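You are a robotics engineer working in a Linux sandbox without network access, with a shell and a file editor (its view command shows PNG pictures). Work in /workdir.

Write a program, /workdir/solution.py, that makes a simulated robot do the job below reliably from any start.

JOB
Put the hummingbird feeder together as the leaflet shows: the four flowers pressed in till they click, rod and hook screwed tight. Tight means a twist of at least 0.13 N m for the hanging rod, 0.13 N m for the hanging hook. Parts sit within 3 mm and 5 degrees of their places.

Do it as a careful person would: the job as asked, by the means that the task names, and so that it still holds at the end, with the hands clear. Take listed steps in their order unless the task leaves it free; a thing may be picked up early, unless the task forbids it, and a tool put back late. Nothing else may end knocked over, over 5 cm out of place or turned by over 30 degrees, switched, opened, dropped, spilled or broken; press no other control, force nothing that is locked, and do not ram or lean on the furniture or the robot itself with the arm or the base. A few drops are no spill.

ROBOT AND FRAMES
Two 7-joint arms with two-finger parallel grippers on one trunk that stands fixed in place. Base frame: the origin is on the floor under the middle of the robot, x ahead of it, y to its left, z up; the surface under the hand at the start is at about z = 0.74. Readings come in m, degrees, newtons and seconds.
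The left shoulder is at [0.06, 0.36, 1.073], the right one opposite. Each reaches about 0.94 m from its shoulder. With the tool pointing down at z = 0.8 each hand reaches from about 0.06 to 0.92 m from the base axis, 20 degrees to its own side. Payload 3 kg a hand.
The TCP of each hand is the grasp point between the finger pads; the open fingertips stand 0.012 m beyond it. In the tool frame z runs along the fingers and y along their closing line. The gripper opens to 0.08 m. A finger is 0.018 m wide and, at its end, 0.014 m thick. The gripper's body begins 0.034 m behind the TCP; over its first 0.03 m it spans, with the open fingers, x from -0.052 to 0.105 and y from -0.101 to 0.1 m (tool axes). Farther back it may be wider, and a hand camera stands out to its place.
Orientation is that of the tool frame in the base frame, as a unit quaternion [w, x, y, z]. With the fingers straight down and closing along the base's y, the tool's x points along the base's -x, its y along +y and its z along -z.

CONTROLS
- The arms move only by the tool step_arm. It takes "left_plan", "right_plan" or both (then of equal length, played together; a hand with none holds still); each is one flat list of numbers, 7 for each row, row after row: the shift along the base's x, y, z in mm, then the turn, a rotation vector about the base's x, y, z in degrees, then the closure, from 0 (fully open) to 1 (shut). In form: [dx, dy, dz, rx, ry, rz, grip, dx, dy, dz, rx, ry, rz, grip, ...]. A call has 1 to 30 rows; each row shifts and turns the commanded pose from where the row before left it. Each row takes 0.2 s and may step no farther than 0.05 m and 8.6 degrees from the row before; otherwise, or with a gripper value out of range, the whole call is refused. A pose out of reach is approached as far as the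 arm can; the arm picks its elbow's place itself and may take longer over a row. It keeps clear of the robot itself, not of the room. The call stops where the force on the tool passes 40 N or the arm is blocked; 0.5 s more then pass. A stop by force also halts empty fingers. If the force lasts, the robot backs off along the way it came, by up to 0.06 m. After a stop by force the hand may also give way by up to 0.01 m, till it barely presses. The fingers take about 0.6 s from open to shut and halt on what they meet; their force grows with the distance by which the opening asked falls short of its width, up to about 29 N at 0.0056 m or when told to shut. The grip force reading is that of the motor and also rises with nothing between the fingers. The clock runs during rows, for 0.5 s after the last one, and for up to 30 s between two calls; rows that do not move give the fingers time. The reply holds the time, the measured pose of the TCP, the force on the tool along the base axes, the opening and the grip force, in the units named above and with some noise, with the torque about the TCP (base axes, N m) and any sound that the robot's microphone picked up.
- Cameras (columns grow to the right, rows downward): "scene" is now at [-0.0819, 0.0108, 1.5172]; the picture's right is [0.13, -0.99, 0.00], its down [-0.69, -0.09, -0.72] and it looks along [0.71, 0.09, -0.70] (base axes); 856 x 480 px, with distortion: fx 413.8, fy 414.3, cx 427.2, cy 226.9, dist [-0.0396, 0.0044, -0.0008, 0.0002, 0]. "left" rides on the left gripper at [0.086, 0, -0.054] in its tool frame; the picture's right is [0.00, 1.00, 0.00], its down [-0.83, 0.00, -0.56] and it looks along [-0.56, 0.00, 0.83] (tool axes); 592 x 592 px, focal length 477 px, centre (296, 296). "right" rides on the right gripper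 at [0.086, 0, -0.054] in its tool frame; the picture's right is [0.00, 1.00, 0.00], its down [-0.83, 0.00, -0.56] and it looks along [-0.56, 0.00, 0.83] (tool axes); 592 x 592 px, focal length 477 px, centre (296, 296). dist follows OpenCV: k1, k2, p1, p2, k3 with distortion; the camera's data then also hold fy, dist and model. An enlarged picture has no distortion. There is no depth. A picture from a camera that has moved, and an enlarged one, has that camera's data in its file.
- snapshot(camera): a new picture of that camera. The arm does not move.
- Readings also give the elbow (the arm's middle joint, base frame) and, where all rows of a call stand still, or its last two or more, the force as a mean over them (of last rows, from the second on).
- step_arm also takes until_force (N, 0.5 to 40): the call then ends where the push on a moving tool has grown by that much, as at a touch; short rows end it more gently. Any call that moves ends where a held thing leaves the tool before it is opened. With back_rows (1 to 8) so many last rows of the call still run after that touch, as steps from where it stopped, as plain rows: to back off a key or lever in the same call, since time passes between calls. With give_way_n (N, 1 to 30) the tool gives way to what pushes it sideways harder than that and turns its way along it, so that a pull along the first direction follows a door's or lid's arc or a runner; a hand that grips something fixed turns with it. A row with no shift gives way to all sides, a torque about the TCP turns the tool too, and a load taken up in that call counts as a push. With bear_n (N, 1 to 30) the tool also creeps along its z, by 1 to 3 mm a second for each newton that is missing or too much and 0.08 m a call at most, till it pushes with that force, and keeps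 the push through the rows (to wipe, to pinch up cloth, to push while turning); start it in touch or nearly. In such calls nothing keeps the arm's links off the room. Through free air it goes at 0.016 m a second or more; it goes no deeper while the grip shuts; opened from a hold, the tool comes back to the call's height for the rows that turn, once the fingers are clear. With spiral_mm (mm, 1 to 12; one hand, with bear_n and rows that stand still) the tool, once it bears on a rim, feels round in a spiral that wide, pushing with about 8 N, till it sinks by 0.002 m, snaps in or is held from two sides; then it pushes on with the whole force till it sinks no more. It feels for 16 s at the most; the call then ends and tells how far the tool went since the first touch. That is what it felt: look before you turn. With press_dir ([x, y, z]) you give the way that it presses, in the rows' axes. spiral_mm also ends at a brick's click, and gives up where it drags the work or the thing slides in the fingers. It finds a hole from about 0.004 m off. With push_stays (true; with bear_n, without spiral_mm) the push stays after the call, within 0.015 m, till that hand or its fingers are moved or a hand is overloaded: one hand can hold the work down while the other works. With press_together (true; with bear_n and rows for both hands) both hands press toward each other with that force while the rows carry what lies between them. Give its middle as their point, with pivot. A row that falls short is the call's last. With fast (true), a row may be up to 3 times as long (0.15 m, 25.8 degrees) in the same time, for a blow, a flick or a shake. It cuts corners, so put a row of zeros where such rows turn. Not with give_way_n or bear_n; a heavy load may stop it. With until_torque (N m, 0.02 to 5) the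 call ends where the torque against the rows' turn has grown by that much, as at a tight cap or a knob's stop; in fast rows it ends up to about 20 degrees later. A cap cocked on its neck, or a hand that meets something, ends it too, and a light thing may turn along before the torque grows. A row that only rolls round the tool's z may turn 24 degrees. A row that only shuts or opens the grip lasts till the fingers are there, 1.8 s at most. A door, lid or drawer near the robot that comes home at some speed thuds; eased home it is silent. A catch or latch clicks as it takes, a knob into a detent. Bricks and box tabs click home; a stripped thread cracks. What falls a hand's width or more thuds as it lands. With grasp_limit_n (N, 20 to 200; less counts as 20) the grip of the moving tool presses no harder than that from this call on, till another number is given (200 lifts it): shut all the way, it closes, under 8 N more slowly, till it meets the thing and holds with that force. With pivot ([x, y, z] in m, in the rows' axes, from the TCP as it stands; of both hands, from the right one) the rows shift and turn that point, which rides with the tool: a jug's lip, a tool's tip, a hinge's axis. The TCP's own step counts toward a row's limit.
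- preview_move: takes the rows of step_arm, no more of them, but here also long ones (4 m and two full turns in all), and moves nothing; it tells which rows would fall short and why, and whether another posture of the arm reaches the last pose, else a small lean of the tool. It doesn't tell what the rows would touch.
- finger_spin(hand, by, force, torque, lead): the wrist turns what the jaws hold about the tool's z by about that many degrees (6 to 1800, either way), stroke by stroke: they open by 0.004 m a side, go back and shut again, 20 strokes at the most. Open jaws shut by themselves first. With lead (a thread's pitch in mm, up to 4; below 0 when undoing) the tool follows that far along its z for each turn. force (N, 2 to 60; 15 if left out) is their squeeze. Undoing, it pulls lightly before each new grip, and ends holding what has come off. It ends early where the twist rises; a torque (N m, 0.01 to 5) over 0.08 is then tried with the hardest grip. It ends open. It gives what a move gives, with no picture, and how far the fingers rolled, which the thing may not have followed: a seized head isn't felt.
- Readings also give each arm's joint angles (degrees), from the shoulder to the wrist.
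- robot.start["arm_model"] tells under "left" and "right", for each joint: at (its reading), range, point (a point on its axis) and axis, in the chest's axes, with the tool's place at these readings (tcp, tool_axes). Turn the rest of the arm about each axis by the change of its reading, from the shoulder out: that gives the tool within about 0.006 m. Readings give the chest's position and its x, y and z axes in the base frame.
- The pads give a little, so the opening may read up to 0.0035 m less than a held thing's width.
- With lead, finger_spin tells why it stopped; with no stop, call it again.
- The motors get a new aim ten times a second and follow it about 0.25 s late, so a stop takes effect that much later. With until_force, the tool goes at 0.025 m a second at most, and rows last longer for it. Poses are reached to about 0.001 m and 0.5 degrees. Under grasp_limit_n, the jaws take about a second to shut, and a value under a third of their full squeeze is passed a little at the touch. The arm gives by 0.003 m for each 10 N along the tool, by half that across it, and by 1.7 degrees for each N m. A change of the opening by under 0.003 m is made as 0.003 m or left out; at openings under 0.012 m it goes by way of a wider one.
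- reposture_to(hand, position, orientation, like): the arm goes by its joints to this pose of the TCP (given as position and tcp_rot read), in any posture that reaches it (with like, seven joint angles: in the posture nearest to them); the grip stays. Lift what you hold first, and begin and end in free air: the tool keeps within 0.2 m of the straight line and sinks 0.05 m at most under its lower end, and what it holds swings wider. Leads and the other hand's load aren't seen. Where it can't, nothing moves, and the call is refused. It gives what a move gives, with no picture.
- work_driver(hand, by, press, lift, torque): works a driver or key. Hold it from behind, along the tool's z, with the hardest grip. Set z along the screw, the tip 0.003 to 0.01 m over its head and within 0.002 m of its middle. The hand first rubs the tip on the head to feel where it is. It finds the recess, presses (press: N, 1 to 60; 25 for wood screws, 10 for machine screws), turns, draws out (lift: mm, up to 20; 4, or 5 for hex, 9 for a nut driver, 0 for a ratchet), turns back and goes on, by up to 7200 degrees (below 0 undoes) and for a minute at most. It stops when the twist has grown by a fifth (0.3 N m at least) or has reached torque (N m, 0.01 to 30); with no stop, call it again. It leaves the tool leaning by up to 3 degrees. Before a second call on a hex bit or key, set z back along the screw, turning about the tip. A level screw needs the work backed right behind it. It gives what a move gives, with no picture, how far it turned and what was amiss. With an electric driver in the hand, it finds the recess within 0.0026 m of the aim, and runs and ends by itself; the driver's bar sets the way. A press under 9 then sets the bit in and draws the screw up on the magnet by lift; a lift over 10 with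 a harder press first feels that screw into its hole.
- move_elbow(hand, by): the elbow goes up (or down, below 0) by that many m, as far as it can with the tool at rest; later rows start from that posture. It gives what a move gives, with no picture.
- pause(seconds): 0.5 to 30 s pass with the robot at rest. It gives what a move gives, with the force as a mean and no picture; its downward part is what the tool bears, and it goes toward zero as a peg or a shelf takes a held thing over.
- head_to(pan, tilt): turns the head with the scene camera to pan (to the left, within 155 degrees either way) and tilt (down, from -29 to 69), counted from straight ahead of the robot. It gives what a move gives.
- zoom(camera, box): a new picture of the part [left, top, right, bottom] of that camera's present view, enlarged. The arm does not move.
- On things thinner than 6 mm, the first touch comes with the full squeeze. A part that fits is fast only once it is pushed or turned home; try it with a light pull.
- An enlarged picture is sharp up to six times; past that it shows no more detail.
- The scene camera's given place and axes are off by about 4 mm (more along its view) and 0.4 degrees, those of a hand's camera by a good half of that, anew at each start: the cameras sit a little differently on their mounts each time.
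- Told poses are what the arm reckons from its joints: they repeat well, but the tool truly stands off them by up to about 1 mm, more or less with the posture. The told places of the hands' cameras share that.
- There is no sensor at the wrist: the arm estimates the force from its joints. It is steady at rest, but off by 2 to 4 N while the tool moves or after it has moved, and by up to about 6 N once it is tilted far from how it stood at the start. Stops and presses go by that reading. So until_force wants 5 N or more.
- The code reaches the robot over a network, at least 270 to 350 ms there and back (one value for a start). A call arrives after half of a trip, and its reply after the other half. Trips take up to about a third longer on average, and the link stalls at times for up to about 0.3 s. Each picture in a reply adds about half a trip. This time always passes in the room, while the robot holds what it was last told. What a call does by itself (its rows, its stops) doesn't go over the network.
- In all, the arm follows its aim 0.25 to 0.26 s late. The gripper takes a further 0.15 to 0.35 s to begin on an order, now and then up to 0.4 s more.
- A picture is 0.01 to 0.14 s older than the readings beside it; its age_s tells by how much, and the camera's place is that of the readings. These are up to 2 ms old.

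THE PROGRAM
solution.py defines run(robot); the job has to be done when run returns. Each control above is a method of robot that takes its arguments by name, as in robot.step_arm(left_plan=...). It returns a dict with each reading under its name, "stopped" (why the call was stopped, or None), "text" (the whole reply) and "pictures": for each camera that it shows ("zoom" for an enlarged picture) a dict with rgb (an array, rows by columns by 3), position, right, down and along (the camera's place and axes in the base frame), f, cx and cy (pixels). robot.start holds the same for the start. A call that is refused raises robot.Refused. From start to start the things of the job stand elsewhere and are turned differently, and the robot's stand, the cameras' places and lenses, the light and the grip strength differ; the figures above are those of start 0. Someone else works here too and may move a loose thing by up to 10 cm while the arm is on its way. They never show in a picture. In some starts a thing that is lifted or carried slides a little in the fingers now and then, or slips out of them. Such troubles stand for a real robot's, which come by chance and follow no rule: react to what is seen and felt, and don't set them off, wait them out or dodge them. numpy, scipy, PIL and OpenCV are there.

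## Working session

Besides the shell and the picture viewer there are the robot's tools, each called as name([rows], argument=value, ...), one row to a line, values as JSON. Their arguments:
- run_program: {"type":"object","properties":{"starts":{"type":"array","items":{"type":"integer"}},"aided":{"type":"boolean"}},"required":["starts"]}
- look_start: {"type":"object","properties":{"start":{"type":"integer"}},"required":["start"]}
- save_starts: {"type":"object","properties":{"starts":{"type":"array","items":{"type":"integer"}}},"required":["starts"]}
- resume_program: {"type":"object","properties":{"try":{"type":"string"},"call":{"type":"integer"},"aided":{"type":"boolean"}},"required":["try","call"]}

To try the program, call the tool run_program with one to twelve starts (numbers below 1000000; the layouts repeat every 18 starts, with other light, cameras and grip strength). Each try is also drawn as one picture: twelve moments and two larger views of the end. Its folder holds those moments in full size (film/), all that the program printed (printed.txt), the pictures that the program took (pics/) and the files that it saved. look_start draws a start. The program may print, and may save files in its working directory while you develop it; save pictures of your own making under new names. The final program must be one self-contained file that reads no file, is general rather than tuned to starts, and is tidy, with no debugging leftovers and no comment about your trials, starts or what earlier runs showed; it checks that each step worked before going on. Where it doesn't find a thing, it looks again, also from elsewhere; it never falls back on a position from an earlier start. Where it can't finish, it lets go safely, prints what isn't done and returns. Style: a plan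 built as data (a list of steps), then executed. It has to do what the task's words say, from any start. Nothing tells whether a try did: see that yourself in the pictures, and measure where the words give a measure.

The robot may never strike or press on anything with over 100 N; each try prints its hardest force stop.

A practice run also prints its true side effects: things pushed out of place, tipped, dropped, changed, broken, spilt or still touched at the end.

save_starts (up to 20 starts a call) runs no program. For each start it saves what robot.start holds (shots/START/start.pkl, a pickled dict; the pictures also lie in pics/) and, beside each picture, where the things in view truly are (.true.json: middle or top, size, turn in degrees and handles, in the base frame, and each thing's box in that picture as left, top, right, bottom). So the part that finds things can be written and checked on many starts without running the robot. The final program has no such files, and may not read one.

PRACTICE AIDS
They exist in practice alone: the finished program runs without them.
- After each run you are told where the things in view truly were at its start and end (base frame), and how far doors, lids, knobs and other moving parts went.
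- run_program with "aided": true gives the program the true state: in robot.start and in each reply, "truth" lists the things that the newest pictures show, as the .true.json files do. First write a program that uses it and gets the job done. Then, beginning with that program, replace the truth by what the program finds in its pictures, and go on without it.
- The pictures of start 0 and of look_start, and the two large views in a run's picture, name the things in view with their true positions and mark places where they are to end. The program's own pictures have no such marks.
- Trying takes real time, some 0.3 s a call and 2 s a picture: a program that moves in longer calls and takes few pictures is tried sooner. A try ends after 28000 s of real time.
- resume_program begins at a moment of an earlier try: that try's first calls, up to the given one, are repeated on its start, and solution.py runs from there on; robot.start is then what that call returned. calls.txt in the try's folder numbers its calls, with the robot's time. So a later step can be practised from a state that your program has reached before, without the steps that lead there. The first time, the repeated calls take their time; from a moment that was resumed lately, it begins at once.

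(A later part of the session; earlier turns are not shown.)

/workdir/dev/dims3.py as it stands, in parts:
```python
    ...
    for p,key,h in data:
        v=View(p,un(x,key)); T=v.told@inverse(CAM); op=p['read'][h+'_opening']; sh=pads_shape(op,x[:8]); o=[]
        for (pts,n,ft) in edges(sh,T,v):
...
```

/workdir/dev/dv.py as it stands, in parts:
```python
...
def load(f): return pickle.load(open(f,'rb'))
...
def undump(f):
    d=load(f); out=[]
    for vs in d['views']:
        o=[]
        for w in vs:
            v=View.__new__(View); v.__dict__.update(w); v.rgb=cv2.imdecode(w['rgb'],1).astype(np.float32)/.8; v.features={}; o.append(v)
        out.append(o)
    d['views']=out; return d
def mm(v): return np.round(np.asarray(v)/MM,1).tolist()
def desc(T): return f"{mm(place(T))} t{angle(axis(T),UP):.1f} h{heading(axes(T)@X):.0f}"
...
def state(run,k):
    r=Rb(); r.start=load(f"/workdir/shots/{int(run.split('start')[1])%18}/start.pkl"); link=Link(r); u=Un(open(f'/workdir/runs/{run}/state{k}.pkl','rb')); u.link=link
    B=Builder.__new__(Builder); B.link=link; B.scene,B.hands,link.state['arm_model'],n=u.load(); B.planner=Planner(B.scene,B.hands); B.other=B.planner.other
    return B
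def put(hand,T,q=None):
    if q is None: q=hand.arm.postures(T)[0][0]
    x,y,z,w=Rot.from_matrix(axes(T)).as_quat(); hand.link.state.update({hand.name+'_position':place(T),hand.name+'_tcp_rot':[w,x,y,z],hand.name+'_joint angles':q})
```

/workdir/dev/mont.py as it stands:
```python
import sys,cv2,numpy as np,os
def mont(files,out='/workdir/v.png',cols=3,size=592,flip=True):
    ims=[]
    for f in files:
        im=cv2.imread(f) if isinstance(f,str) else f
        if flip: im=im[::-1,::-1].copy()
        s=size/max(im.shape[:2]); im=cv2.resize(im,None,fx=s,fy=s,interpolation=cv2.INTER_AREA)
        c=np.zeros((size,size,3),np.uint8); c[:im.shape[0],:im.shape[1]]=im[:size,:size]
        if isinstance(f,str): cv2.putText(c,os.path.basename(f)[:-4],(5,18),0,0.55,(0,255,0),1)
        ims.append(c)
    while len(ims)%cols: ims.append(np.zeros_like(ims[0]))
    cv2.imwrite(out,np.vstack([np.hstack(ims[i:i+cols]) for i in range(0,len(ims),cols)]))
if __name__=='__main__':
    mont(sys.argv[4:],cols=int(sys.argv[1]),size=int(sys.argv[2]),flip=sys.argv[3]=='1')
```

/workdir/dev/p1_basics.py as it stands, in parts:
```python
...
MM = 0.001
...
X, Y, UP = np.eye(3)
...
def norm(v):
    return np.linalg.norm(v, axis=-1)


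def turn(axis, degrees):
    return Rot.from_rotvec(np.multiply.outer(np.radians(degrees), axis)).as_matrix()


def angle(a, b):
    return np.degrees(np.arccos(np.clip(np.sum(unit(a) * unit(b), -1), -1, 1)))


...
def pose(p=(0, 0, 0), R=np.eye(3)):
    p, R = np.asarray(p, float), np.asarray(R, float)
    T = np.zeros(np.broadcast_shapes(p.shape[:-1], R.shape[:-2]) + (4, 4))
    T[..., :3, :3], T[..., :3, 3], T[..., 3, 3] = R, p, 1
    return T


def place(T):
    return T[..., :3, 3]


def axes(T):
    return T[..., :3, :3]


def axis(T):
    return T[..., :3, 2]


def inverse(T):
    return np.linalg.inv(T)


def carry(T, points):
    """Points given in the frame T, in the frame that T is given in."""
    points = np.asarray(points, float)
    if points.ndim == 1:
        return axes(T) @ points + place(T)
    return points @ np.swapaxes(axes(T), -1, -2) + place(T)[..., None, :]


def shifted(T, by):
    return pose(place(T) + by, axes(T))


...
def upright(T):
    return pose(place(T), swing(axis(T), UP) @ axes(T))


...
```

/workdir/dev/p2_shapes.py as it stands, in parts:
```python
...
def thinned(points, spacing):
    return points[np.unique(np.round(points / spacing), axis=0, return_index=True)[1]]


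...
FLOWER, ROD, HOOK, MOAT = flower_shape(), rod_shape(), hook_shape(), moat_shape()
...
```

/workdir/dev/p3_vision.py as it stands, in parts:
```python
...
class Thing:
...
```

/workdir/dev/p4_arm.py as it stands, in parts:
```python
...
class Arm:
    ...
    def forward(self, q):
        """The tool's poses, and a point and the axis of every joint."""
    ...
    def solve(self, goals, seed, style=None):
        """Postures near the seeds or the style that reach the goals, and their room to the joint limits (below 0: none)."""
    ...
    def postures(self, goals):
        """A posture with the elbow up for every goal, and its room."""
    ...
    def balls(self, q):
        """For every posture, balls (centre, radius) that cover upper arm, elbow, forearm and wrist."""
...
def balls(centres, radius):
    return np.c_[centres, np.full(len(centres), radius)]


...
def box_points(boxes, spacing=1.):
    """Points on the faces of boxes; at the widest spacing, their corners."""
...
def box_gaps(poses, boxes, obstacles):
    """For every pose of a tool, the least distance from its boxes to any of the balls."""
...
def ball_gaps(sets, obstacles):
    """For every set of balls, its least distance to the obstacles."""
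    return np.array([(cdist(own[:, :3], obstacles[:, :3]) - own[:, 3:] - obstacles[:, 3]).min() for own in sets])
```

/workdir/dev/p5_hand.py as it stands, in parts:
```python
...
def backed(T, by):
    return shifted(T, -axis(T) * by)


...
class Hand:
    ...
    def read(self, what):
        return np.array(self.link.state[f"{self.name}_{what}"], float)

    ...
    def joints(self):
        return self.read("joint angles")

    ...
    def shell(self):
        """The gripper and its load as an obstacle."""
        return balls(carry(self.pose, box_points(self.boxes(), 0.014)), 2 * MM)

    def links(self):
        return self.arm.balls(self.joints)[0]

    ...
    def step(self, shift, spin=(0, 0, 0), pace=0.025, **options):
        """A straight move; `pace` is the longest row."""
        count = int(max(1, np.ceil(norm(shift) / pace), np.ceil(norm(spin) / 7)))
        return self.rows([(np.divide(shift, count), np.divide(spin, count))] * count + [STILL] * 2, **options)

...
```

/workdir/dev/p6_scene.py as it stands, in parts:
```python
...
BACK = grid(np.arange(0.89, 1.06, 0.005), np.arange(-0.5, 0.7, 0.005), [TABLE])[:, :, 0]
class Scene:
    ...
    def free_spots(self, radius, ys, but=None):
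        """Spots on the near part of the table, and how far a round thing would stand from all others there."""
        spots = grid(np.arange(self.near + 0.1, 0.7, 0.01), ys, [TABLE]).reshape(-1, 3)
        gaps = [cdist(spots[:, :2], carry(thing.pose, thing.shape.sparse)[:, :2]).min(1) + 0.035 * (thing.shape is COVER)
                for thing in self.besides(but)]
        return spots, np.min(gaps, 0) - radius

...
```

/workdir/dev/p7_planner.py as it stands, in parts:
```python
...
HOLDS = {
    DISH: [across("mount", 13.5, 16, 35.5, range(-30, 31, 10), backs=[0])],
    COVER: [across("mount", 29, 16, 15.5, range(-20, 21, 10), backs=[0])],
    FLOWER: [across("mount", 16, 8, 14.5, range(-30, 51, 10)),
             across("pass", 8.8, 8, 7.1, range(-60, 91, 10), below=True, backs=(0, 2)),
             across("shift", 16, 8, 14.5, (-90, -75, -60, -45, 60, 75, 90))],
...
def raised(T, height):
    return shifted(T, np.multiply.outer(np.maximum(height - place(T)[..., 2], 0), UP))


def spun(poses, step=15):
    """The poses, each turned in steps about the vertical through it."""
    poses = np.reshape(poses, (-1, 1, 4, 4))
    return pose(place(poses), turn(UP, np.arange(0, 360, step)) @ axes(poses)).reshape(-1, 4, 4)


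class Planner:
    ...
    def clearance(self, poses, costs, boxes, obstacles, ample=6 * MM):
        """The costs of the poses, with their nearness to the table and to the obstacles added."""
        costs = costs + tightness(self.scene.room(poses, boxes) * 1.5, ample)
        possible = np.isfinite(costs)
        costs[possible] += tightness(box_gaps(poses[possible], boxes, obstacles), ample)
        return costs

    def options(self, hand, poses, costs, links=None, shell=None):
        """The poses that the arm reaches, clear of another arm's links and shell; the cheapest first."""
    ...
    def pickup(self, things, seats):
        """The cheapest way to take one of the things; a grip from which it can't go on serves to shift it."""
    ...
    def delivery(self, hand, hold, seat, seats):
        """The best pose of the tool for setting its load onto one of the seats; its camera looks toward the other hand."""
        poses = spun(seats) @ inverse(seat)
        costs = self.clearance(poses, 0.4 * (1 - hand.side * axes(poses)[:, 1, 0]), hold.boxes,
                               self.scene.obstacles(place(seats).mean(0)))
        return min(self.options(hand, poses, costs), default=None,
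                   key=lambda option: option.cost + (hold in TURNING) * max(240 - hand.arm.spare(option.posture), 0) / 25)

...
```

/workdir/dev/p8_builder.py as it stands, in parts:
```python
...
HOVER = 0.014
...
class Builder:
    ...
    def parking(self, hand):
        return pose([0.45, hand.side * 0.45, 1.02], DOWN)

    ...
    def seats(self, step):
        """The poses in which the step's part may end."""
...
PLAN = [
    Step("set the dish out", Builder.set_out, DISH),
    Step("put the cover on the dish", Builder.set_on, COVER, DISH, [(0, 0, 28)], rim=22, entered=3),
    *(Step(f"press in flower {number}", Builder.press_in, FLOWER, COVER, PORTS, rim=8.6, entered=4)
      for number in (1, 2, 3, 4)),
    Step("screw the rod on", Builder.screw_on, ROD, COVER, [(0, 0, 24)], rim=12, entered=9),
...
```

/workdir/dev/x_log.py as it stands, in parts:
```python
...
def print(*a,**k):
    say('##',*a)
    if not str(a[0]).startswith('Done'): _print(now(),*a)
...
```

```bash
cd /workdir; export OMP_NUM_THREADS=1 OPENBLAS_NUM_THREADS=1; cat > dev/t.py <<'E'
exec(open('/workdir/dev/dv.py').read())
def why(B,thing):
    P=B.planner; sc=B.scene
    obstacles, own = sc.obstacles(thing.middle, but=thing), balls(thinned(thing.cloud, 3 * MM), 0)
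    for k,hold in enumerate(HOLDS[thing.shape]):
        poses = thing.pose @ hold.grips
        slant = angle(axis(poses), -UP)
        c0=np.where(slant < 78, hold.costs + (slant / 70) ** 2, np.inf)
        room=sc.room(poses,hold.boxes)
        c1 = P.clearance(poses, c0, hold.boxes, obstacles)
        c2=c1.copy()
        for moved, boxes, others in ((shifted(poses, UP * 0.02), hold.boxes, obstacles), (poses, hold.boxes[2:], own)):
            c2[np.isinf(P.clearance(moved, c2, boxes, others))] = np.inf
        print(k,hold.use,'slant',np.isfinite(c0).sum(),'room',(np.isfinite(c0)&(room>.5*MM)).sum(),'clear',np.isfinite(c1).sum(),'lift',np.isfinite(c2).sum(),[ (h.name,len(o:=P.options(h,poses,c2)),o and round(o[0].cost,1)) for h in B.hands])
if __name__=='__main__':
  for run,k,shape in (('041_start25',7,MOAT),('041_start20',8,HOOK)):
    B=state(run,k)
    for t in B.scene.things: print(t.shape.name,desc(t.pose))
    free = ndimage.minimum_filter(np.cumprod(B.scene.bare, 0).sum(0), 9)
    print((0.89+0.005*free[::6]).round(2), BACK[0,::6,1].round(2))
    for t in B.scene.loose:
        if t.shape is shape: why(B,t)
E
python3 dev/t.py; ls runs/041_start25/ | head -20; ls runs/041_start25/pics | head -30
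```

```text
board [734.4, -85.2, 740.0] t0.0 h-90
moat [981.6, 230.6, 817.6] t165.2 h-9
hook [612.7, -185.1, 750.7] t83.9 h114
dish [559.6, 178.6, 740.0] t0.0 h-126
cover [559.6, 178.6, 768.0] t0.0 h-125
flower [529.7, 136.0, 769.9] t0.0 h-20
flower [517.0, 208.5, 769.9] t0.0 h144
flower [589.5, 221.1, 769.9] t0.0 h-125
flower [602.1, 148.7, 769.9] t0.0 h-65
rod [559.6, 178.6, 789.1] t0.0 h12
[0.89 0.89 0.89 1.06 1.06 1.06 1.06 1.06 1.06 1.06 1.06 1.06 0.99 0.98 0.98 0.98 0.98 0.98 0.97 0.97 0.96 0.96 0.96 0.96 0.95 0.94 0.94 0.95 1.06 1.06 1.06
 1.06 1.06 0.89 0.89 0.89 0.89 0.89 0.89 0.89] [-0.5  -0.47 -0.44 -0.41 -0.38 -0.35 -0.32 -0.29 -0.26 -0.23 -0.2  -0.17 -0.14 -0.11 -0.08 -0.05 -0.02  0.01  0.04  0.07  0.1   0.13  0.16  0.19  0.22  0.25
  0.28  0.31  0.34  0.37  0.4   0.43  0.46  0.49  0.52  0.55  0.58  0.61  0.64  0.67]
0 mount slant 0 room 0 clear 0 lift 0 [('left', 0, []), ('right', 0, [])]
1 pass slant 888 room 0 clear 0 lift 0 [('left', 0, []), ('right', 0, [])]
board [733.4, 16.7, 740.0] t0.0 h-90
hook [716.4, -0.2, 757.5] t99.4 h149
dish [571.2, 194.1, 739.9] t0.0 h-172
cover [571.2, 194.1, 767.9] t0.0 h-156
flower [550.3, 241.7, 769.8] t0.0 h144
flower [523.6, 173.2, 769.8] t0.0 h-9
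flower [618.8, 215.1, 769.8] t0.0 h-95
flower [592.2, 146.5, 769.8] t0.0 h-157
rod [571.2, 194.1, 791.5] t0.0 h-7
moat [571.2, 194.1, 885.5] t0.0 h-84
[0.89 0.89 0.89 0.89 0.89 0.96 1.06 1.06 1.06 1.06 1.06 1.06 1.06 1.06 1.06 1.06 1.06 1.06 1.06 1.06 1.06 0.98 0.98 0.98 0.97 0.96 0.96 0.96 0.96 0.96 0.95
 0.95 0.94 0.94 0.94 0.94 0.89 0.89 0.89 0.89] [-0.5  -0.47 -0.44 -0.41 -0.38 -0.35 -0.32 -0.29 -0.26 -0.23 -0.2  -0.17 -0.14 -0.11 -0.08 -0.05 -0.02  0.01  0.04  0.07  0.1   0.13  0.16  0.19  0.22  0.25
  0.28  0.31  0.34  0.37  0.4   0.43  0.46  0.49  0.52  0.55  0.58  0.61  0.64  0.67]
0 mount slant 0 room 0 clear 0 lift 0 [('left', 0, []), ('right', 0, [])]
1 pass slant 120 room 31 clear 0 lift 0 [('left', 0, []), ('right', 0, [])]
2 pass slant 147 room 37 clear 0 lift 0 [('left', 0, []), ('right', 0, [])]
3 pass slant 240 room 70 clear 0 lift 0 [('left', 0, []), ('right', 0, [])]
4 shift slant 0 room 0 clear 0 lift 0 [('left', 0, []), ('right', 0, [])]
5 shift slant 1980 room 953 clear 0 lift 0 [('left', 0, []), ('right', 0, [])]
6 shift slant 456 room 84 clear 0 lift 0 [('left', 0, []), ('right', 0, [])]
calls.txt
d0031_sight.pkl
d0043_sight.pkl
d0050_sight.pkl
d0056_sight.pkl
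d0062_compare.pkl
d0069_sight.pkl
d0075_sight.pkl
d0081_sight.pkl
d0087_compare.pkl
d0101_sight.pkl
d0107_sight.pkl
d0115_compare.pkl
d0129_sight.pkl
d0135_sight.pkl
d0141_compare.pkl
d0154_sight.pkl
d0160_sight.pkl
d0167_compare.pkl
d0171_compare.pkl
000_left.json
000_left.png
000_right.json
000_right.png
000_scene.json
000_scene.png
001_left.json
001_left.png
002_right.json
002_right.png
008_left.json
008_left.png
009_right.json
009_right.png
010_left.json
010_left.png
012_right.json
012_right.png
016_left.json
016_left.png
017_right.json
017_right.png
018_zoom.json
018_zoom.png
019_zoom.json
019_zoom.png
020_zoom.json
020_zoom.png
021_zoom.json
021_zoom.png
```

```bash
cd /workdir; export OMP_NUM_THREADS=1 OPENBLAS_NUM_THREADS=1; ls runs/041_start20/pics | grep png | tail -6; ls runs/041_start25/pics | grep png | tail -16; python3 - <<'E'
import cv2,glob,numpy as np
a=sorted(glob.glob('/workdir/runs/041_start20/pics/*.png'))[-5:]
b=sorted(glob.glob('/workdir/runs/041_start25/pics/*.png'))[-14:]
print(a,b)
E
```

```text
609_right.png
610_zoom.png
611_zoom.png
612_zoom.png
613_zoom.png
614_scene.png
497_zoom.png
500_left.png
501_right.png
502_zoom.png
503_zoom.png
506_left.png
507_right.png
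508_zoom.png
509_zoom.png
510_zoom.png
511_zoom.png
515_left.png
516_right.png
517_zoom.png
518_zoom.png
519_scene.png
['/workdir/runs/041_start20/pics/610_zoom.png', '/workdir/runs/041_start20/pics/611_zoom.png', '/workdir/runs/041_start20/pics/612_zoom.png', '/workdir/runs/041_start20/pics/613_zoom.png', '/workdir/runs/041_start20/pics/614_scene.png'] ['/workdir/runs/041_start25/pics/501_right.png', '/workdir/runs/041_start25/pics/502_zoom.png', '/workdir/runs/041_start25/pics/503_zoom.png', '/workdir/runs/041_start25/pics/506_left.png', '/workdir/runs/041_start25/pics/507_right.png', '/workdir/runs/041_start25/pics/508_zoom.png', '/workdir/runs/041_start25/pics/509_zoom.png', '/workdir/runs/041_start25/pics/510_zoom.png', '/workdir/runs/041_start25/pics/511_zoom.png', '/workdir/runs/041_start25/pics/515_left.png', '/workdir/runs/041_start25/pics/516_right.png', '/workdir/runs/041_start25/pics/517_zoom.png', '/workdir/runs/041_start25/pics/518_zoom.png', '/workdir/runs/041_start25/pics/519_scene.png']
```

```bash
cd /workdir; python3 - <<'E'
import cv2,glob,numpy as np
f=['runs/041_start20/pics/609_right.png','runs/041_start20/pics/612_zoom.png','runs/041_start20/pics/613_zoom.png','runs/041_start25/pics/507_right.png','runs/041_start25/pics/510_zoom.png','runs/041_start25/pics/511_zoom.png']
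ims=[cv2.resize(cv2.imread(x),(480,480)) for x in f]
cv2.imwrite('/tmp/m.png',np.vstack([np.hstack(ims[:3]),np.hstack(ims[3:])]))
E
```

```text
(no output)
```

View /tmp/m.png

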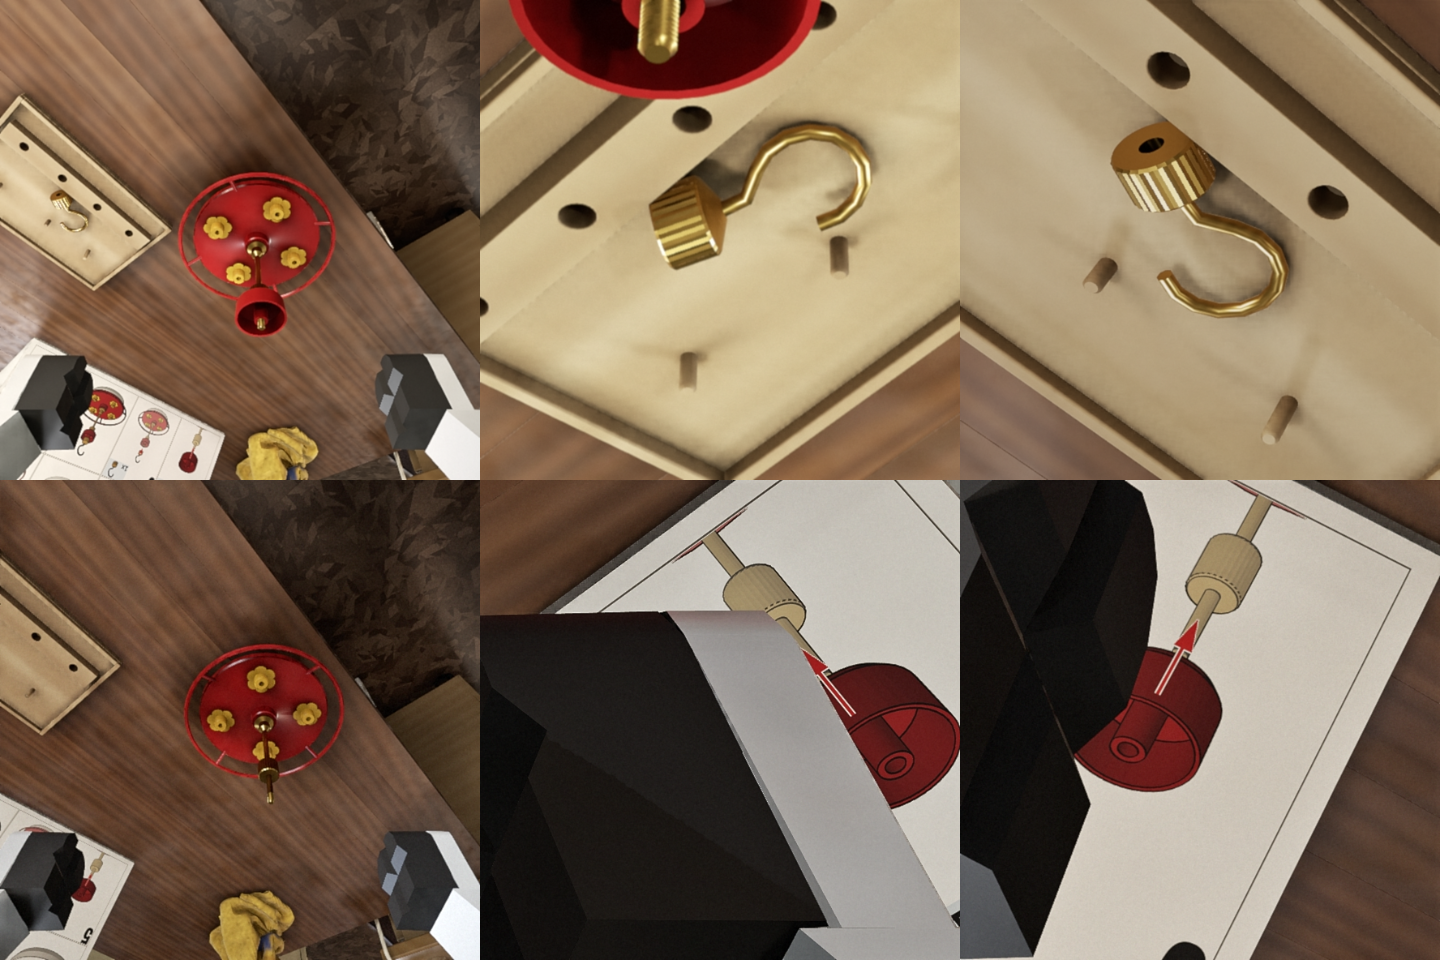

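```bash
cd /workdir/runs; for s in 20 21 23 27; do echo == $s; grep -B9 -A3 "no free way" 041_start$s/log.txt | cut -c1-200; done
```

```text
== 20
[  98  154.5]    travel right -> [450.3, -450.3, 1019.8] t0 az180 q[-9, -22, -4, 150, -2, 52, -11]
[ 100  161.1]  travel left -> [627.2, 67.7, 809.7] t11 az168 q[32, 38, -3, 103, -12, 43, 27]
[ 101  161.1]  sight left flower 0.88 moved(tool) [0.6, -0.1, -5.3] 4.2deg [646.4, 76.9, 742.9] t43.7 h-161
[ 105  168.9]  take flower -> 14.4
[ 107  171.6]  sight left flower 0.96 moved(tool) [-1.1, 0.4, 0.8] 4.0deg [646.9, 77.5, 791.9] t41.1 h-162
[ 110  178.5]  travel left -> [609.2, 202.1, 823.3] t37 az103 q[25, 38, -2, 101, -27, 69, -36]
[ 110  178.5]  lookout left -> cost 8.1
[ 111  180.5]   park right
[ 111  180.5]    travel right -> [450.2, -450.0, 1020.0] t0 az180 q[-9, -22, -4, 150, -2, 52, -11]
[ 111  180.5] ## press in flower 2: there is no free way for the right arm
[ 111  180.5] recover 
[ 112  182.5]  put_down left
[ 115  190.3]   travel left -> [559.3, -139.1, 790.4] t36 az-137 q[24, 54, 18, 83, 28, 52, 60]
--
[ 182  272.5]  pickup  -> right mount hold0 cost 1.6 [636.9, -176.5, 740.0] t0.7 h-46
[ 184  282.2]  travel right -> [653.9, -171.8, 815.7] t20 az-166 q[16, 43, 2, 91, -1, 66, 4]
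[ 185  282.2]  sight right flower 0.94 moved(tool) [-0.0, -0.7, -0.5] 1.0deg [637.1, -176.9, 740.5] t0.5 h-46
[ 189  289.9]  take flower -> 14.8
[ 191  292.6]  sight right flower 0.97 moved(tool) [-0.4, -0.2, 0.4] 0.8deg [637.8, -177.4, 790.1] t0.7 h-46
[ 191  292.6]   park left
[ 192  296.9]    travel left -> [450.8, 449.8, 1020.4] t0 az180 q[-10, -22, -3, 150, -2, 52, -12]
[ 192  296.9]   park right
[ 193  300.1]    travel right -> [450.0, -450.4, 1019.9] t0 az-180 q[-8, -22, -5, 150, -2, 53, -11]
[ 193  300.1] ## press in flower 2: there is no free way for the right arm
[ 193  300.1] recover 
[ 194  301.8]  put_down right
[ 195  304.7]   travel right -> [558.3, -139.2, 788.2] t21 az-150 q[21, 35, 4, 110, -6, 55, -1]
== 21
[ 165  272.4]    travel right -> [449.8, -450.2, 1019.9] t0 az180 q[-9, -22, -4, 150, -2, 52, -12]
[ 168  279.9]  travel left -> [701.7, -93.8, 812.9] t36 az174 q[50, 56, -16, 80, -35, 29, 69]
[ 169  279.9]  sight left flower 0.78 moved(tool) [0.2, -0.7, 1.3] 2.0deg [716.8, -83.5, 749.3] t43.2 h69
[ 173  287.2]  take flower -> 14.6
[ 175  289.8]  sight left flower 0.92 moved(tool) [-0.2, -0.1, -0.7] 0.8deg [716.8, -83.8, 799.8] t42.7 h69
[ 175  289.8]  put_down left
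[ 175  289.8]    park right
[ 175  289.8]     travel right -> [449.9, -450.0, 1020.0] t0 az180 q[-9, -22, -4, 150, -2, 52, -12]
[ 175  289.8]    park left
[ 175  289.8] ## press in flower 4: there is no free way for the left arm
[ 175  289.8] recover 
[ 176  292.4]  put_down left
[ 177  294.5]   travel left -> [567.8, 3.9, 787.1] t33 az-156 q[65, 42, -26, 110, -30, 35, 98]
== 23
[ 334  553.9]  pickup  -> right mount hold0 cost 2.3 [848.3, -19.9, 740.1] t0.3 h1
[ 338  563.0]  travel right -> [823.0, -20.6, 806.2] t30 az0 q[26, 64, -3, 67, -24, 24, -135]
[ 339  563.0]  sight right moat 0.98 moved(tool) [-0.1, -0.9, -0.8] 0.2deg [847.7, -19.0, 740.8] t0.4 h1
[ 343  570.7]  take moat -> 48.6
[ 345  573.3]  sight right moat 0.85 moved(tool) [-0.3, 0.1, 0.8] 1.4deg [848.1, -19.8, 789.6] t1.0 h0
[ 345  573.3]   park left
[ 345  573.3]    travel left -> [450.1, 449.8, 1020.0] t0 az180 q[-10, -22, -3, 150, -2, 52, -12]
[ 345  573.3]   park right
[ 346  578.5]    travel right -> [450.1, -450.2, 1020.0] t0 az-180 q[-10, -22, -3, 150, -1, 52, -12]
[ 346  578.5] ## slip the ant moat onto the rod: there is no free way for the right arm
[ 346  578.5] recover 
[ 347  580.1]  put_down right
[ 348  583.4]   travel right -> [568.1, 1.6, 782.9] t29 az-90 q[41, 47, 0, 90, -23, 64, -35]
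== 27
[ 432  741.3]  sight left hook 0.86 moved(tool) [1.0, 0.4, -0.1] 1.1deg [561.0, -20.8, 803.0] t101.5 h67
[ 432  741.3]  hand_over left
[ 432  741.3]   meeting left hook -> cost 1.4
[ 434  748.3]   travel left -> [645.1, -146.9, 906.0] t74 az145 q[4, 56, 37, 84, 66, 46, -97]
[ 436  753.1]   travel right -> [685.3, -200.9, 979.5] t40 az167 q[0, 37, 7, 81, 28, 88, 19]
[ 437  753.1]   sight left hook 0.84 moved(tool) [-1.4, 0.2, 0.3] 0.5deg [642.9, -151.2, 901.2] t39.4 h-13
[ 438  753.1]   sight right hook 0.84 moved(tool) [1.5, 1.2, 0.8] 0.3deg [642.0, -149.5, 901.7] t39.2 h-12
[ 442  761.3]   take hook -> 3.5
[ 444  764.4]   park left
[ 444  764.4] ## screw the hook on: there is no free way for the left arm
[ 444  764.4] recover 
[ 445  766.3]  put_down right
[ 445  766.3]    park left
[ 445  766.3] ##   there is no free way for the left arm
[ 445  766.3] recover 
[ 446  768.2]  put_down right
[ 446  768.2]    park left
```

```bash
cd /workdir; export OMP_NUM_THREADS=1 OPENBLAS_NUM_THREADS=1; cat > dev/t2.py <<'E'
exec(open('/workdir/dev/dv.py').read())
def route(self, hand, goal, posture):
        other, boxes = self.other(hand), hand.boxes()
        things, arm = self.scene.obstacles(but=hand.load), np.vstack([other.links(), other.shell()[::2]])
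        for height in (0, 0.86, 0.92, 0.98, 1.05):
            ends = raised(np.array([hand.pose, goal]), height)
            q, room = hand.arm.solve(ends, [hand.joints, posture])
            if room[1] < 0:
                print(height,'unreach',room); continue
            path = np.vstack([np.linspace(hand.joints, q[0], 5), np.linspace(*q, 35), np.linspace(q[1], posture, 5)])
            poses = hand.arm.forward(path)[0]
            way = np.r_[0, np.cumsum(norm(np.diff(carry(poses, box_points(boxes)), axis=0)).max(1))]
            g1,g2=box_gaps(poses, boxes, things), self.scene.room(poses, boxes)
            gaps = np.minimum(g1,g2)
            need = np.minimum(np.minimum(gaps[0] + 0.1 * way, gaps[-1] + 0.1 * (way[-1] - way)), 0.035) - 2 * MM
            apart = np.minimum(box_gaps(poses, boxes, arm), ball_gaps(hand.arm.balls(path), arm))
            i=np.argmin(gaps-need)
            print(height,'worst',i,mm(place(poses[i])),'things',mm(g1[i]),'room',mm(g2[i]),'need',mm(need[i]),'ends',mm(gaps[[0,-1]]),'apart',mm(apart[[0,-1]]),mm(apart.min()),apart.argmin())
def atq(h,q): q=np.array(q,float); put(h,h.arm.forward(q)[0][0],q)
def hold(B,step):
    w=B.planner.pickup([t for t in B.scene.loose if t.shape is step.shape],B.seats(step)); h=w.hand
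    B.scene.loose.remove(w.thing); h.load,h.hold,h.seat=w.thing,w.hold,inverse(w.grip); h.link.state[h.name+'_opening']=w.hold.width
    T=shifted(w.thing.pose@w.grip,UP*.05); put(h,T,h.arm.solve(T,w.posture)[0][0]); return h
if __name__=='__main__':
  for run,k in (('041_start20',3),('041_start23',7)):
    B=state(run,k); step=PLAN[k]
    if k==3:
        B.scene.loose=[t for t in B.scene.loose if t.shape is not FLOWER]+[Thing(FLOWER,pose([.637,-.177,.74],turn(UP,-46)))]
    h=hold(B,step); put(B.other(h),B.parking(B.other(h)))
    best=B.planner.delivery(h,h.hold,h.seat,B.seats(step)); goal=shifted(best.pose, UP * (step.rim * MM + HOVER)); q=h.arm.solve(goal,best.posture)[0][0]
    print(run,h.name,desc(goal),q.round(),h.joints.round())
    route(B.planner,h,goal,q)
    put(h,B.parking(h)); route(B.planner,h,goal,q)
  B=state('041_start27',8); L,R=B.hands
  atq(L,[4, 56, 37, 84, 66, 46, -97]); T=backed(L.pose,.05); put(L,T,L.arm.solve(T,L.joints)[0][0]); atq(R,[0, 37, 7, 81, 28, 88, 19]); T=backed(R.pose,-.05); put(R,T,R.arm.solve(T,R.joints)[0][0])
  g=B.parking(L); route(B.planner,L,g,L.arm.postures(g)[0][0]);  g=B.parking(R); route(B.planner,R,g,R.arm.postures(g)[0][0])
E
python3 dev/t2.py
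```

```text
041_start20 right [545.0, 239.9, 821.3] t160.0 h-30 [ 55.  59.  -0.  65. -24.  57. -82.] [15. 40.  3. 96. -1. 64.  4.]
0 worst 28 [615.8, 101.5, 816.2] things -2.0 room 43.2 need 30.0 ends [45.0, 7.5] apart [420.5, 10.1] 10.1 39
0.86 worst 21 [639.0, 12.1, 855.6] things 23.2 room 83.0 need 33.0 ends [45.0, 7.5] apart [420.5, 10.1] 0.8 42
0.92 worst 44 [545.0, 239.9, 821.3] things 7.5 room 47.5 need 5.5 ends [45.0, 7.5] apart [420.5, 10.1] -2.0 42
0.98 worst 44 [545.0, 239.9, 821.3] things 7.5 room 47.5 need 5.5 ends [45.0, 7.5] apart [420.5, 10.1] -2.0 42
1.05 worst 44 [545.0, 239.9, 821.3] things 7.5 room 47.5 need 5.5 ends [45.0, 7.5] apart [420.5, 10.1] -2.0 39
0 worst 37 [576.8, 199.1, 844.6] things 10.4 room 70.6 need 12.9 ends [251.6, 7.5] apart [467.1, 10.1] 10.1 39
0.86 worst 44 [545.0, 239.9, 821.3] things 7.5 room 47.5 need 5.5 ends [251.6, 7.5] apart [467.1, 10.1] 0.8 42
0.92 worst 44 [545.0, 239.9, 821.3] things 7.5 room 47.5 need 5.5 ends [251.6, 7.5] apart [467.1, 10.1] -2.0 42
0.98 worst 44 [545.0, 239.9, 821.3] things 7.5 room 47.5 need 5.5 ends [251.6, 7.5] apart [467.1, 10.1] -2.0 42
1.05 worst 44 [545.0, 239.9, 821.3] things 7.5 room 47.5 need 5.5 ends [251.6, 7.5] apart [467.1, 10.1] -2.0 39
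041_start23 right [573.4, 193.1, 956.1] t150.0 h-42 [ 55.  47.  -1.  66. -30.  72. -74.] [  26.   69.   -3.   56.  -18.   29. -141.]
0 worst 37 [591.7, 187.1, 945.7] things -0.7 room 165.0 need 4.0 ends [26.2, 3.3] apart [366.0, 10.2] 10.2 39
0.86 worst 38 [582.3, 189.9, 952.2] things -2.0 room 171.4 need 2.6 ends [26.2, 3.3] apart [366.0, 10.2] 10.2 39
0.92 worst 38 [582.1, 189.7, 953.9] things -2.0 room 173.2 need 2.6 ends [26.2, 3.3] apart [366.0, 10.2] 10.2 39
0.98 worst 44 [573.4, 193.1, 956.1] things 3.3 room 175.4 need 1.3 ends [26.2, 3.3] apart [366.0, 10.2] 10.2 44
1.05 worst 44 [573.4, 193.1, 956.1] things 3.3 room 175.4 need 1.3 ends [26.2, 3.3] apart [366.0, 10.2] 10.2 44
0 worst 39 [573.4, 193.1, 956.1] things 3.3 room 175.4 need 1.3 ends [249.9, 3.3] apart [467.1, 10.2] 10.2 39
0.86 worst 39 [573.4, 193.1, 956.1] things 3.3 room 175.4 need 1.3 ends [249.9, 3.3] apart [467.1, 10.2] 10.2 39
0.92 worst 39 [573.4, 193.1, 956.1] things 3.3 room 175.4 need 1.3 ends [249.9, 3.3] apart [467.1, 10.2] 10.2 39
0.98 worst 44 [573.4, 193.1, 956.1] things 3.3 room 175.4 need 1.3 ends [249.9, 3.3] apart [467.1, 10.2] 10.2 44
1.05 worst 44 [573.4, 193.1, 956.1] things 3.3 room 175.4 need 1.3 ends [249.9, 3.3] apart [467.1, 10.2] 10.2 44
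0 worst 14 [639.8, 39.7, 929.6] things -2.0 room 147.3 need 33.0 ends [73.2, 234.4] apart [30.2, 499.8] 30.2 0
0.86 worst 14 [639.8, 39.7, 929.6] things -2.0 room 147.3 need 33.0 ends [73.2, 234.4] apart [30.2, 499.8] 30.2 0
0.92 worst 14 [639.8, 39.7, 929.6] things -2.0 room 147.3 need 33.0 ends [73.2, 234.4] apart [30.2, 499.8] 30.2 0
0.98 worst 14 [638.5, 40.3, 965.4] things 20.7 room 184.0 need 33.0 ends [73.2, 234.4] apart [30.2, 499.8] 7.1 4
1.05 worst 15 [636.8, 55.1, 1021.3] things 71.9 room 242.3 need 33.0 ends [73.2, 234.4] apart [30.2, 499.8] -2.0 3
0 worst 0 [659.0, -171.1, 936.2] things 149.2 room 165.2 need 33.0 ends [149.2, 268.0] apart [30.2, 286.8] 30.2 0
0.86 worst 0 [659.0, -171.1, 936.2] things 149.2 room 165.2 need 33.0 ends [149.2, 268.0] apart [30.2, 286.8] 30.2 0
0.92 worst 0 [659.0, -171.1, 936.2] things 149.2 room 165.2 need 33.0 ends [149.2, 268.0] apart [30.2, 286.8] 30.2 0
0.98 worst 0 [659.0, -171.1, 936.2] things 149.2 room 165.2 need 33.0 ends [149.2, 268.0] apart [30.2, 286.8] 30.2 0
1.05 worst 0 [659.0, -171.1, 936.2] things 149.2 room 165.2 need 33.0 ends [149.2, 268.0] apart [30.2, 286.8] 30.2 0
```

```bash
cd /workdir/runs; awk '/===== 8/{f=1} f' 041_start18/log.txt | cut -c1-200 | head -50; python3 -c "
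import pickle
s=pickle.load(open('/workdir/shots/0/start.pkl','rb'))
print(s['arm_model']['left']['range'],s['arm_model']['right']['range'])
import cv2,numpy as np
ims=[cv2.resize(cv2.imread(f'/workdir/shots/{k}/pics/000_scene.png'),(428,240)) if cv2.imread(f'/workdir/shots/{k}/pics/000_scene.png') is not None else np.zeros((240,428,3),np.uint8) for k in range(12)]
cv2.imwrite('/tmp/m.png',np.vstack([np.hstack(ims[i:i+3]) for i in (0,3,6,9)]))
"
```

```text
[ 496  843.3] ===== 8 screw the hook on
[ 496  843.3]  pickup  -> right shift hold5 cost 12.4 [718.0, -86.0, 759.1] t91.0 h161
[ 500  852.6]  travel right -> [733.4, -40.0, 817.6] t13 az-89 q[27, 50, -1, 84, -15, 39, -54]
[ 501  852.6]  sight right hook 0.95 moved(tool) [-1.8, 0.8, 0.6] 0.2deg [717.3, -84.3, 758.3] t91.1 h161
[ 505  859.8]  take hook -> 5.1
[ 507  862.5]  sight right hook 0.81 moved(tool) [-4.3, 2.2, -0.9] 9.6deg [709.7, -77.9, 807.0] t89.8 h151
[ 507  862.5]  put_down right
[ 507  862.5] ## screw the hook on: there is no place to put the hook down
[ 507  862.5] recover 
[ 508  865.0]  put_down right
[ 508  865.0] ##   there is no place to put the hook down
[ 508  865.0] recover 
[ 509  866.8]  put_down right
[ 509  866.8] ##   there is no place to put the hook down
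[ 509  866.8] recover 
[ 510  868.6]  put_down right
[ 510  868.6] ##   there is no place to put the hook down
[ 510  868.6] survey 
[ 511  871.3]   travel right -> [471.3, -23.8, 1115.5] t0 az-130 q[34, -4, 5, 117, 1, 67, -11]
[ 512  874.1]   travel left -> [471.4, 282.7, 1115.5] t0 az130 q[8, -24, 3, 137, 1, 67, -40]
[ 514  874.1]  overlook  -> (array([0.6   , 0.1295]), [True, True])
[ 514  874.1]  find_feeder  -> (True, '[562.5, 128.1, 884.9] t0.0 h-14')
[ 517  881.3]   travel right -> [601.4, -252.3, 1114.9] t0 az-130 q[20, -1, -9, 113, 0, 68, -38]
[ 518  884.3]   travel left -> [601.4, 54.0, 1114.8] t0 az130 q[22, 12, 8, 97, -2, 71, -20]
[ 520  884.3]  overlook  -> (array([ 0.73, -0.1 ]), [True, True])
[ 520  884.3]  find_feeder  -> (False, '[562.5, 128.1, 884.9] t0.0 h-14')
[ 520  884.3]  add board -> [721.4, -128.9, 740.0] t0.0 h-87
[ 523  890.3]   travel left -> [491.5, 234.5, 1115.2] t0 az130 q[12, -19, 4, 132, 1, 67, -35]
[ 524  892.6]   travel right -> [492.4, -74.0, 1114.8] t0 az-130 q[30, -7, 4, 120, 1, 67, -17]
[ 526  892.6]  overlook  -> (array([0.62, 0.08]), [True, True])
[ 526  892.6]  find_feeder  -> (True, '[562.5, 128.4, 884.9] t0.0 h-14')
[ 531  901.9]   travel right -> [645.7, -415.8, 1114.8] t0 az-100 q[-3, 5, -3, 105, 0, 69, -86]
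[ 532  904.2]   travel left -> [506.2, -119.7, 1114.9] t0 az150 q[37, 18, 12, 88, -4, 74, 19]
[ 534  904.2]  overlook  -> (array([ 0.68, -0.22]), [True, True])
[ 534  904.2]  find_feeder  -> (False, '[562.5, 128.4, 884.9] t0.0 h-14')
[ 535  909.8]   travel left -> [655.9, 280.9, 1114.8] t0 az115 q[7, 8, 0, 102, 0, 70, -57]
[ 536  913.4]   travel right -> [559.0, 15.9, 1115.5] t0 az-155 q[30, 12, 8, 97, -2, 71, 13]
[ 538  913.4]  overlook  -> (array([0.74, 0.1 ]), [True, True])
[ 538  913.4]  find_feeder  -> (True, '[561.3, 128.0, 884.9] t0.0 h-14')
[ 541  920.0]   travel right -> [459.0, -164.4, 1115.1] t0 az-155 q[19, -20, 6, 133, 2, 67, -1]
[ 542  921.6]   travel left -> [555.2, 100.6, 1114.9] t0 az115 q[18, 0, 10, 112, 0, 68, -38]
[ 544  921.6]  overlook  -> (array([ 0.64, -0.08]), [True, True])
[ 544  921.6]  find_feeder  -> (False, '[561.3, 128.0, 884.9] t0.0 h-14')
[ 545  925.7]   travel left -> [574.7, 501.5, 1114.9] t0 az115 q[-3, -4, -12, 117, -1, 67, -80]
[ 546  928.8]   travel right -> [478.8, 235.8, 1114.7] t0 az-155 q[47, 36, 12, 61, -7, 84, 33]
[ 548  928.8]  overlook  -> (array([0.66, 0.32]), [True, True])
[ 548  928.8]  find_feeder  -> (True, '[561.6, 127.9, 884.9] t0.0 h-13')
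[ 555  938.1]   travel right -> [601.6, 127.5, 1115.1] t0 az-130 q[36, 36, 10, 61, -6, 84, -5]
[ 556  940.4]   travel left -> [600.9, 433.8, 1115.3] t0 az130 q[0, -2, -7, 114, 0, 68, -57]
[ 558  940.4]  overlook  -> (array([0.73, 0.28]), [True, True])
[[-164.0, 164.0], [-99.0, 99.0], [-164.0, 164.0], [6.0, 174.0], [-164.0, 164.0], [-33.0, 179.0], [-209.0, 119.0]] [[-164.0, 164.0], [-99.0, 99.0], [-164.0, 164.0], [6.0, 174.0], [-164.0, 164.0], [-33.0, 179.0], [-209.0, 119.0]]
```

View /tmp/m.png

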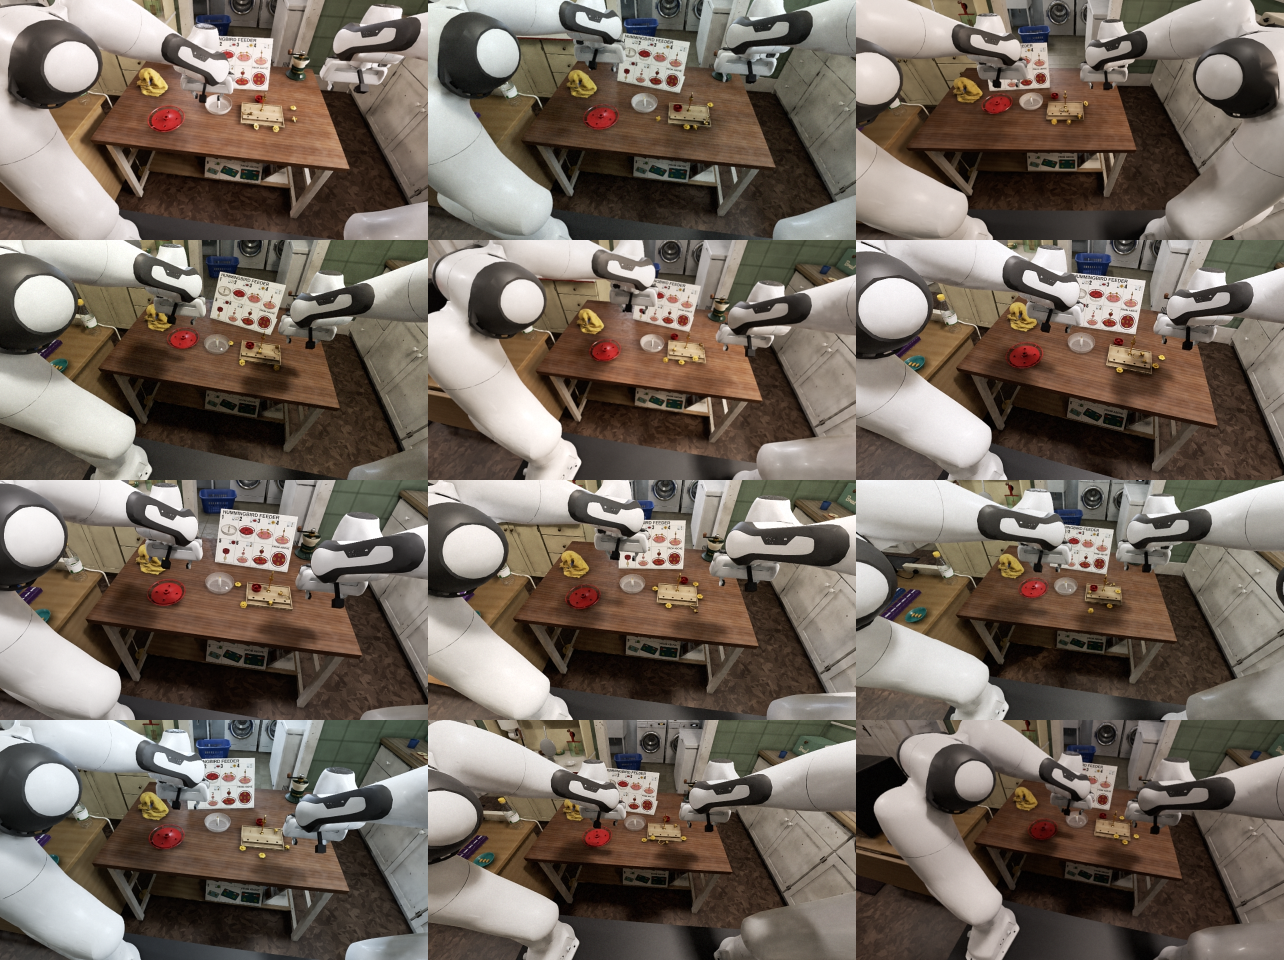

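```bash
cd /workdir; export OMP_NUM_THREADS=1 OPENBLAS_NUM_THREADS=1; cat > dev/t3.py <<'E'
exec(open('/workdir/dev/t2.py').read().split("if __name__")[0])
B=state('041_start18',8); step=PLAN[8]; h=hold(B,step); print(h.name,HOLDS[HOOK].index(h.hold))
d=undump('/workdir/runs/041_start18/d0507_sight.pkl'); put(h,d['hand']); h.taken=axes(h.load.pose); h.load.pose=d['pose']; h.seat=inverse(d['hand'])@d['pose']
thing,hold_,scene=h.load,h.hold,B.scene
spots, gaps = scene.free_spots(thing.shape.radius, np.arange(-0.24, 0.3, 0.02))
spot = spots[np.argmax(np.minimum(gaps, 0.09) - 0.1 * norm(spots[:, :2] - [0.65, 0]))]
print(spot,gaps.max())
for rest, drop in ((axes(upright(thing.pose)), 0), (h.taken, 0), (h.taken, 0.004), (h.taken, 0.015)):
    poses = spun(pose(spot + UP * (drop - (thing.shape.corners @ rest.T)[:, 2].min()), rest)) @ inverse(h.seat)
    c=B.planner.clearance(poses, 0, hold_.boxes, scene.obstacles(spot))
    print(desc(poses[0]),mm(scene.room(poses,hold_.boxes)[:3]),mm(box_gaps(poses,hold_.boxes,scene.obstacles(spot))[::4]),np.isfinite(c).sum(),len(B.planner.options(h,poses,c)))
for t in scene.things: print(t.shape.name,desc(t.pose))
E
python3 dev/t3.py
```

```text
right 5
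[0.69 0.28 0.74] 0.09348791614299154
[694.6, 265.5, 787.0] t88.7 h-40 [-58.9, -58.9, -58.9] [-2.0, -2.0, 71.5, 97.0, 66.0, -2.0] 0 0
[716.0, 321.0, 760.5] t168.3 h-80 [4.3, 4.3, 4.3] [54.9, 10.2, 16.8, 14.3, 29.0, 40.0] 24 0
[716.0, 321.0, 764.5] t168.3 h-80 [8.3, 8.3, 8.3] [56.0, 12.4, 19.4, 18.3, 32.8, 42.6] 24 0
[716.0, 321.0, 775.5] t168.3 h-80 [19.3, 19.3, 19.3] [60.2, 14.5, 27.6, 21.8, 43.2, 50.7] 24 0
board [734.0, -135.9, 740.0] t0.0 h-90
dish [560.6, 129.5, 739.9] t0.0 h-67
cover [560.6, 129.5, 767.9] t0.0 h-112
flower [608.7, 109.6, 769.8] t0.0 h143
flower [540.7, 81.4, 769.8] t0.0 h129
flower [512.5, 149.3, 769.8] t0.0 h-69
flower [580.5, 177.5, 769.8] t0.0 h141
rod [560.6, 129.5, 790.9] t0.0 h179
moat [560.6, 129.5, 884.9] t0.0 h-14
```

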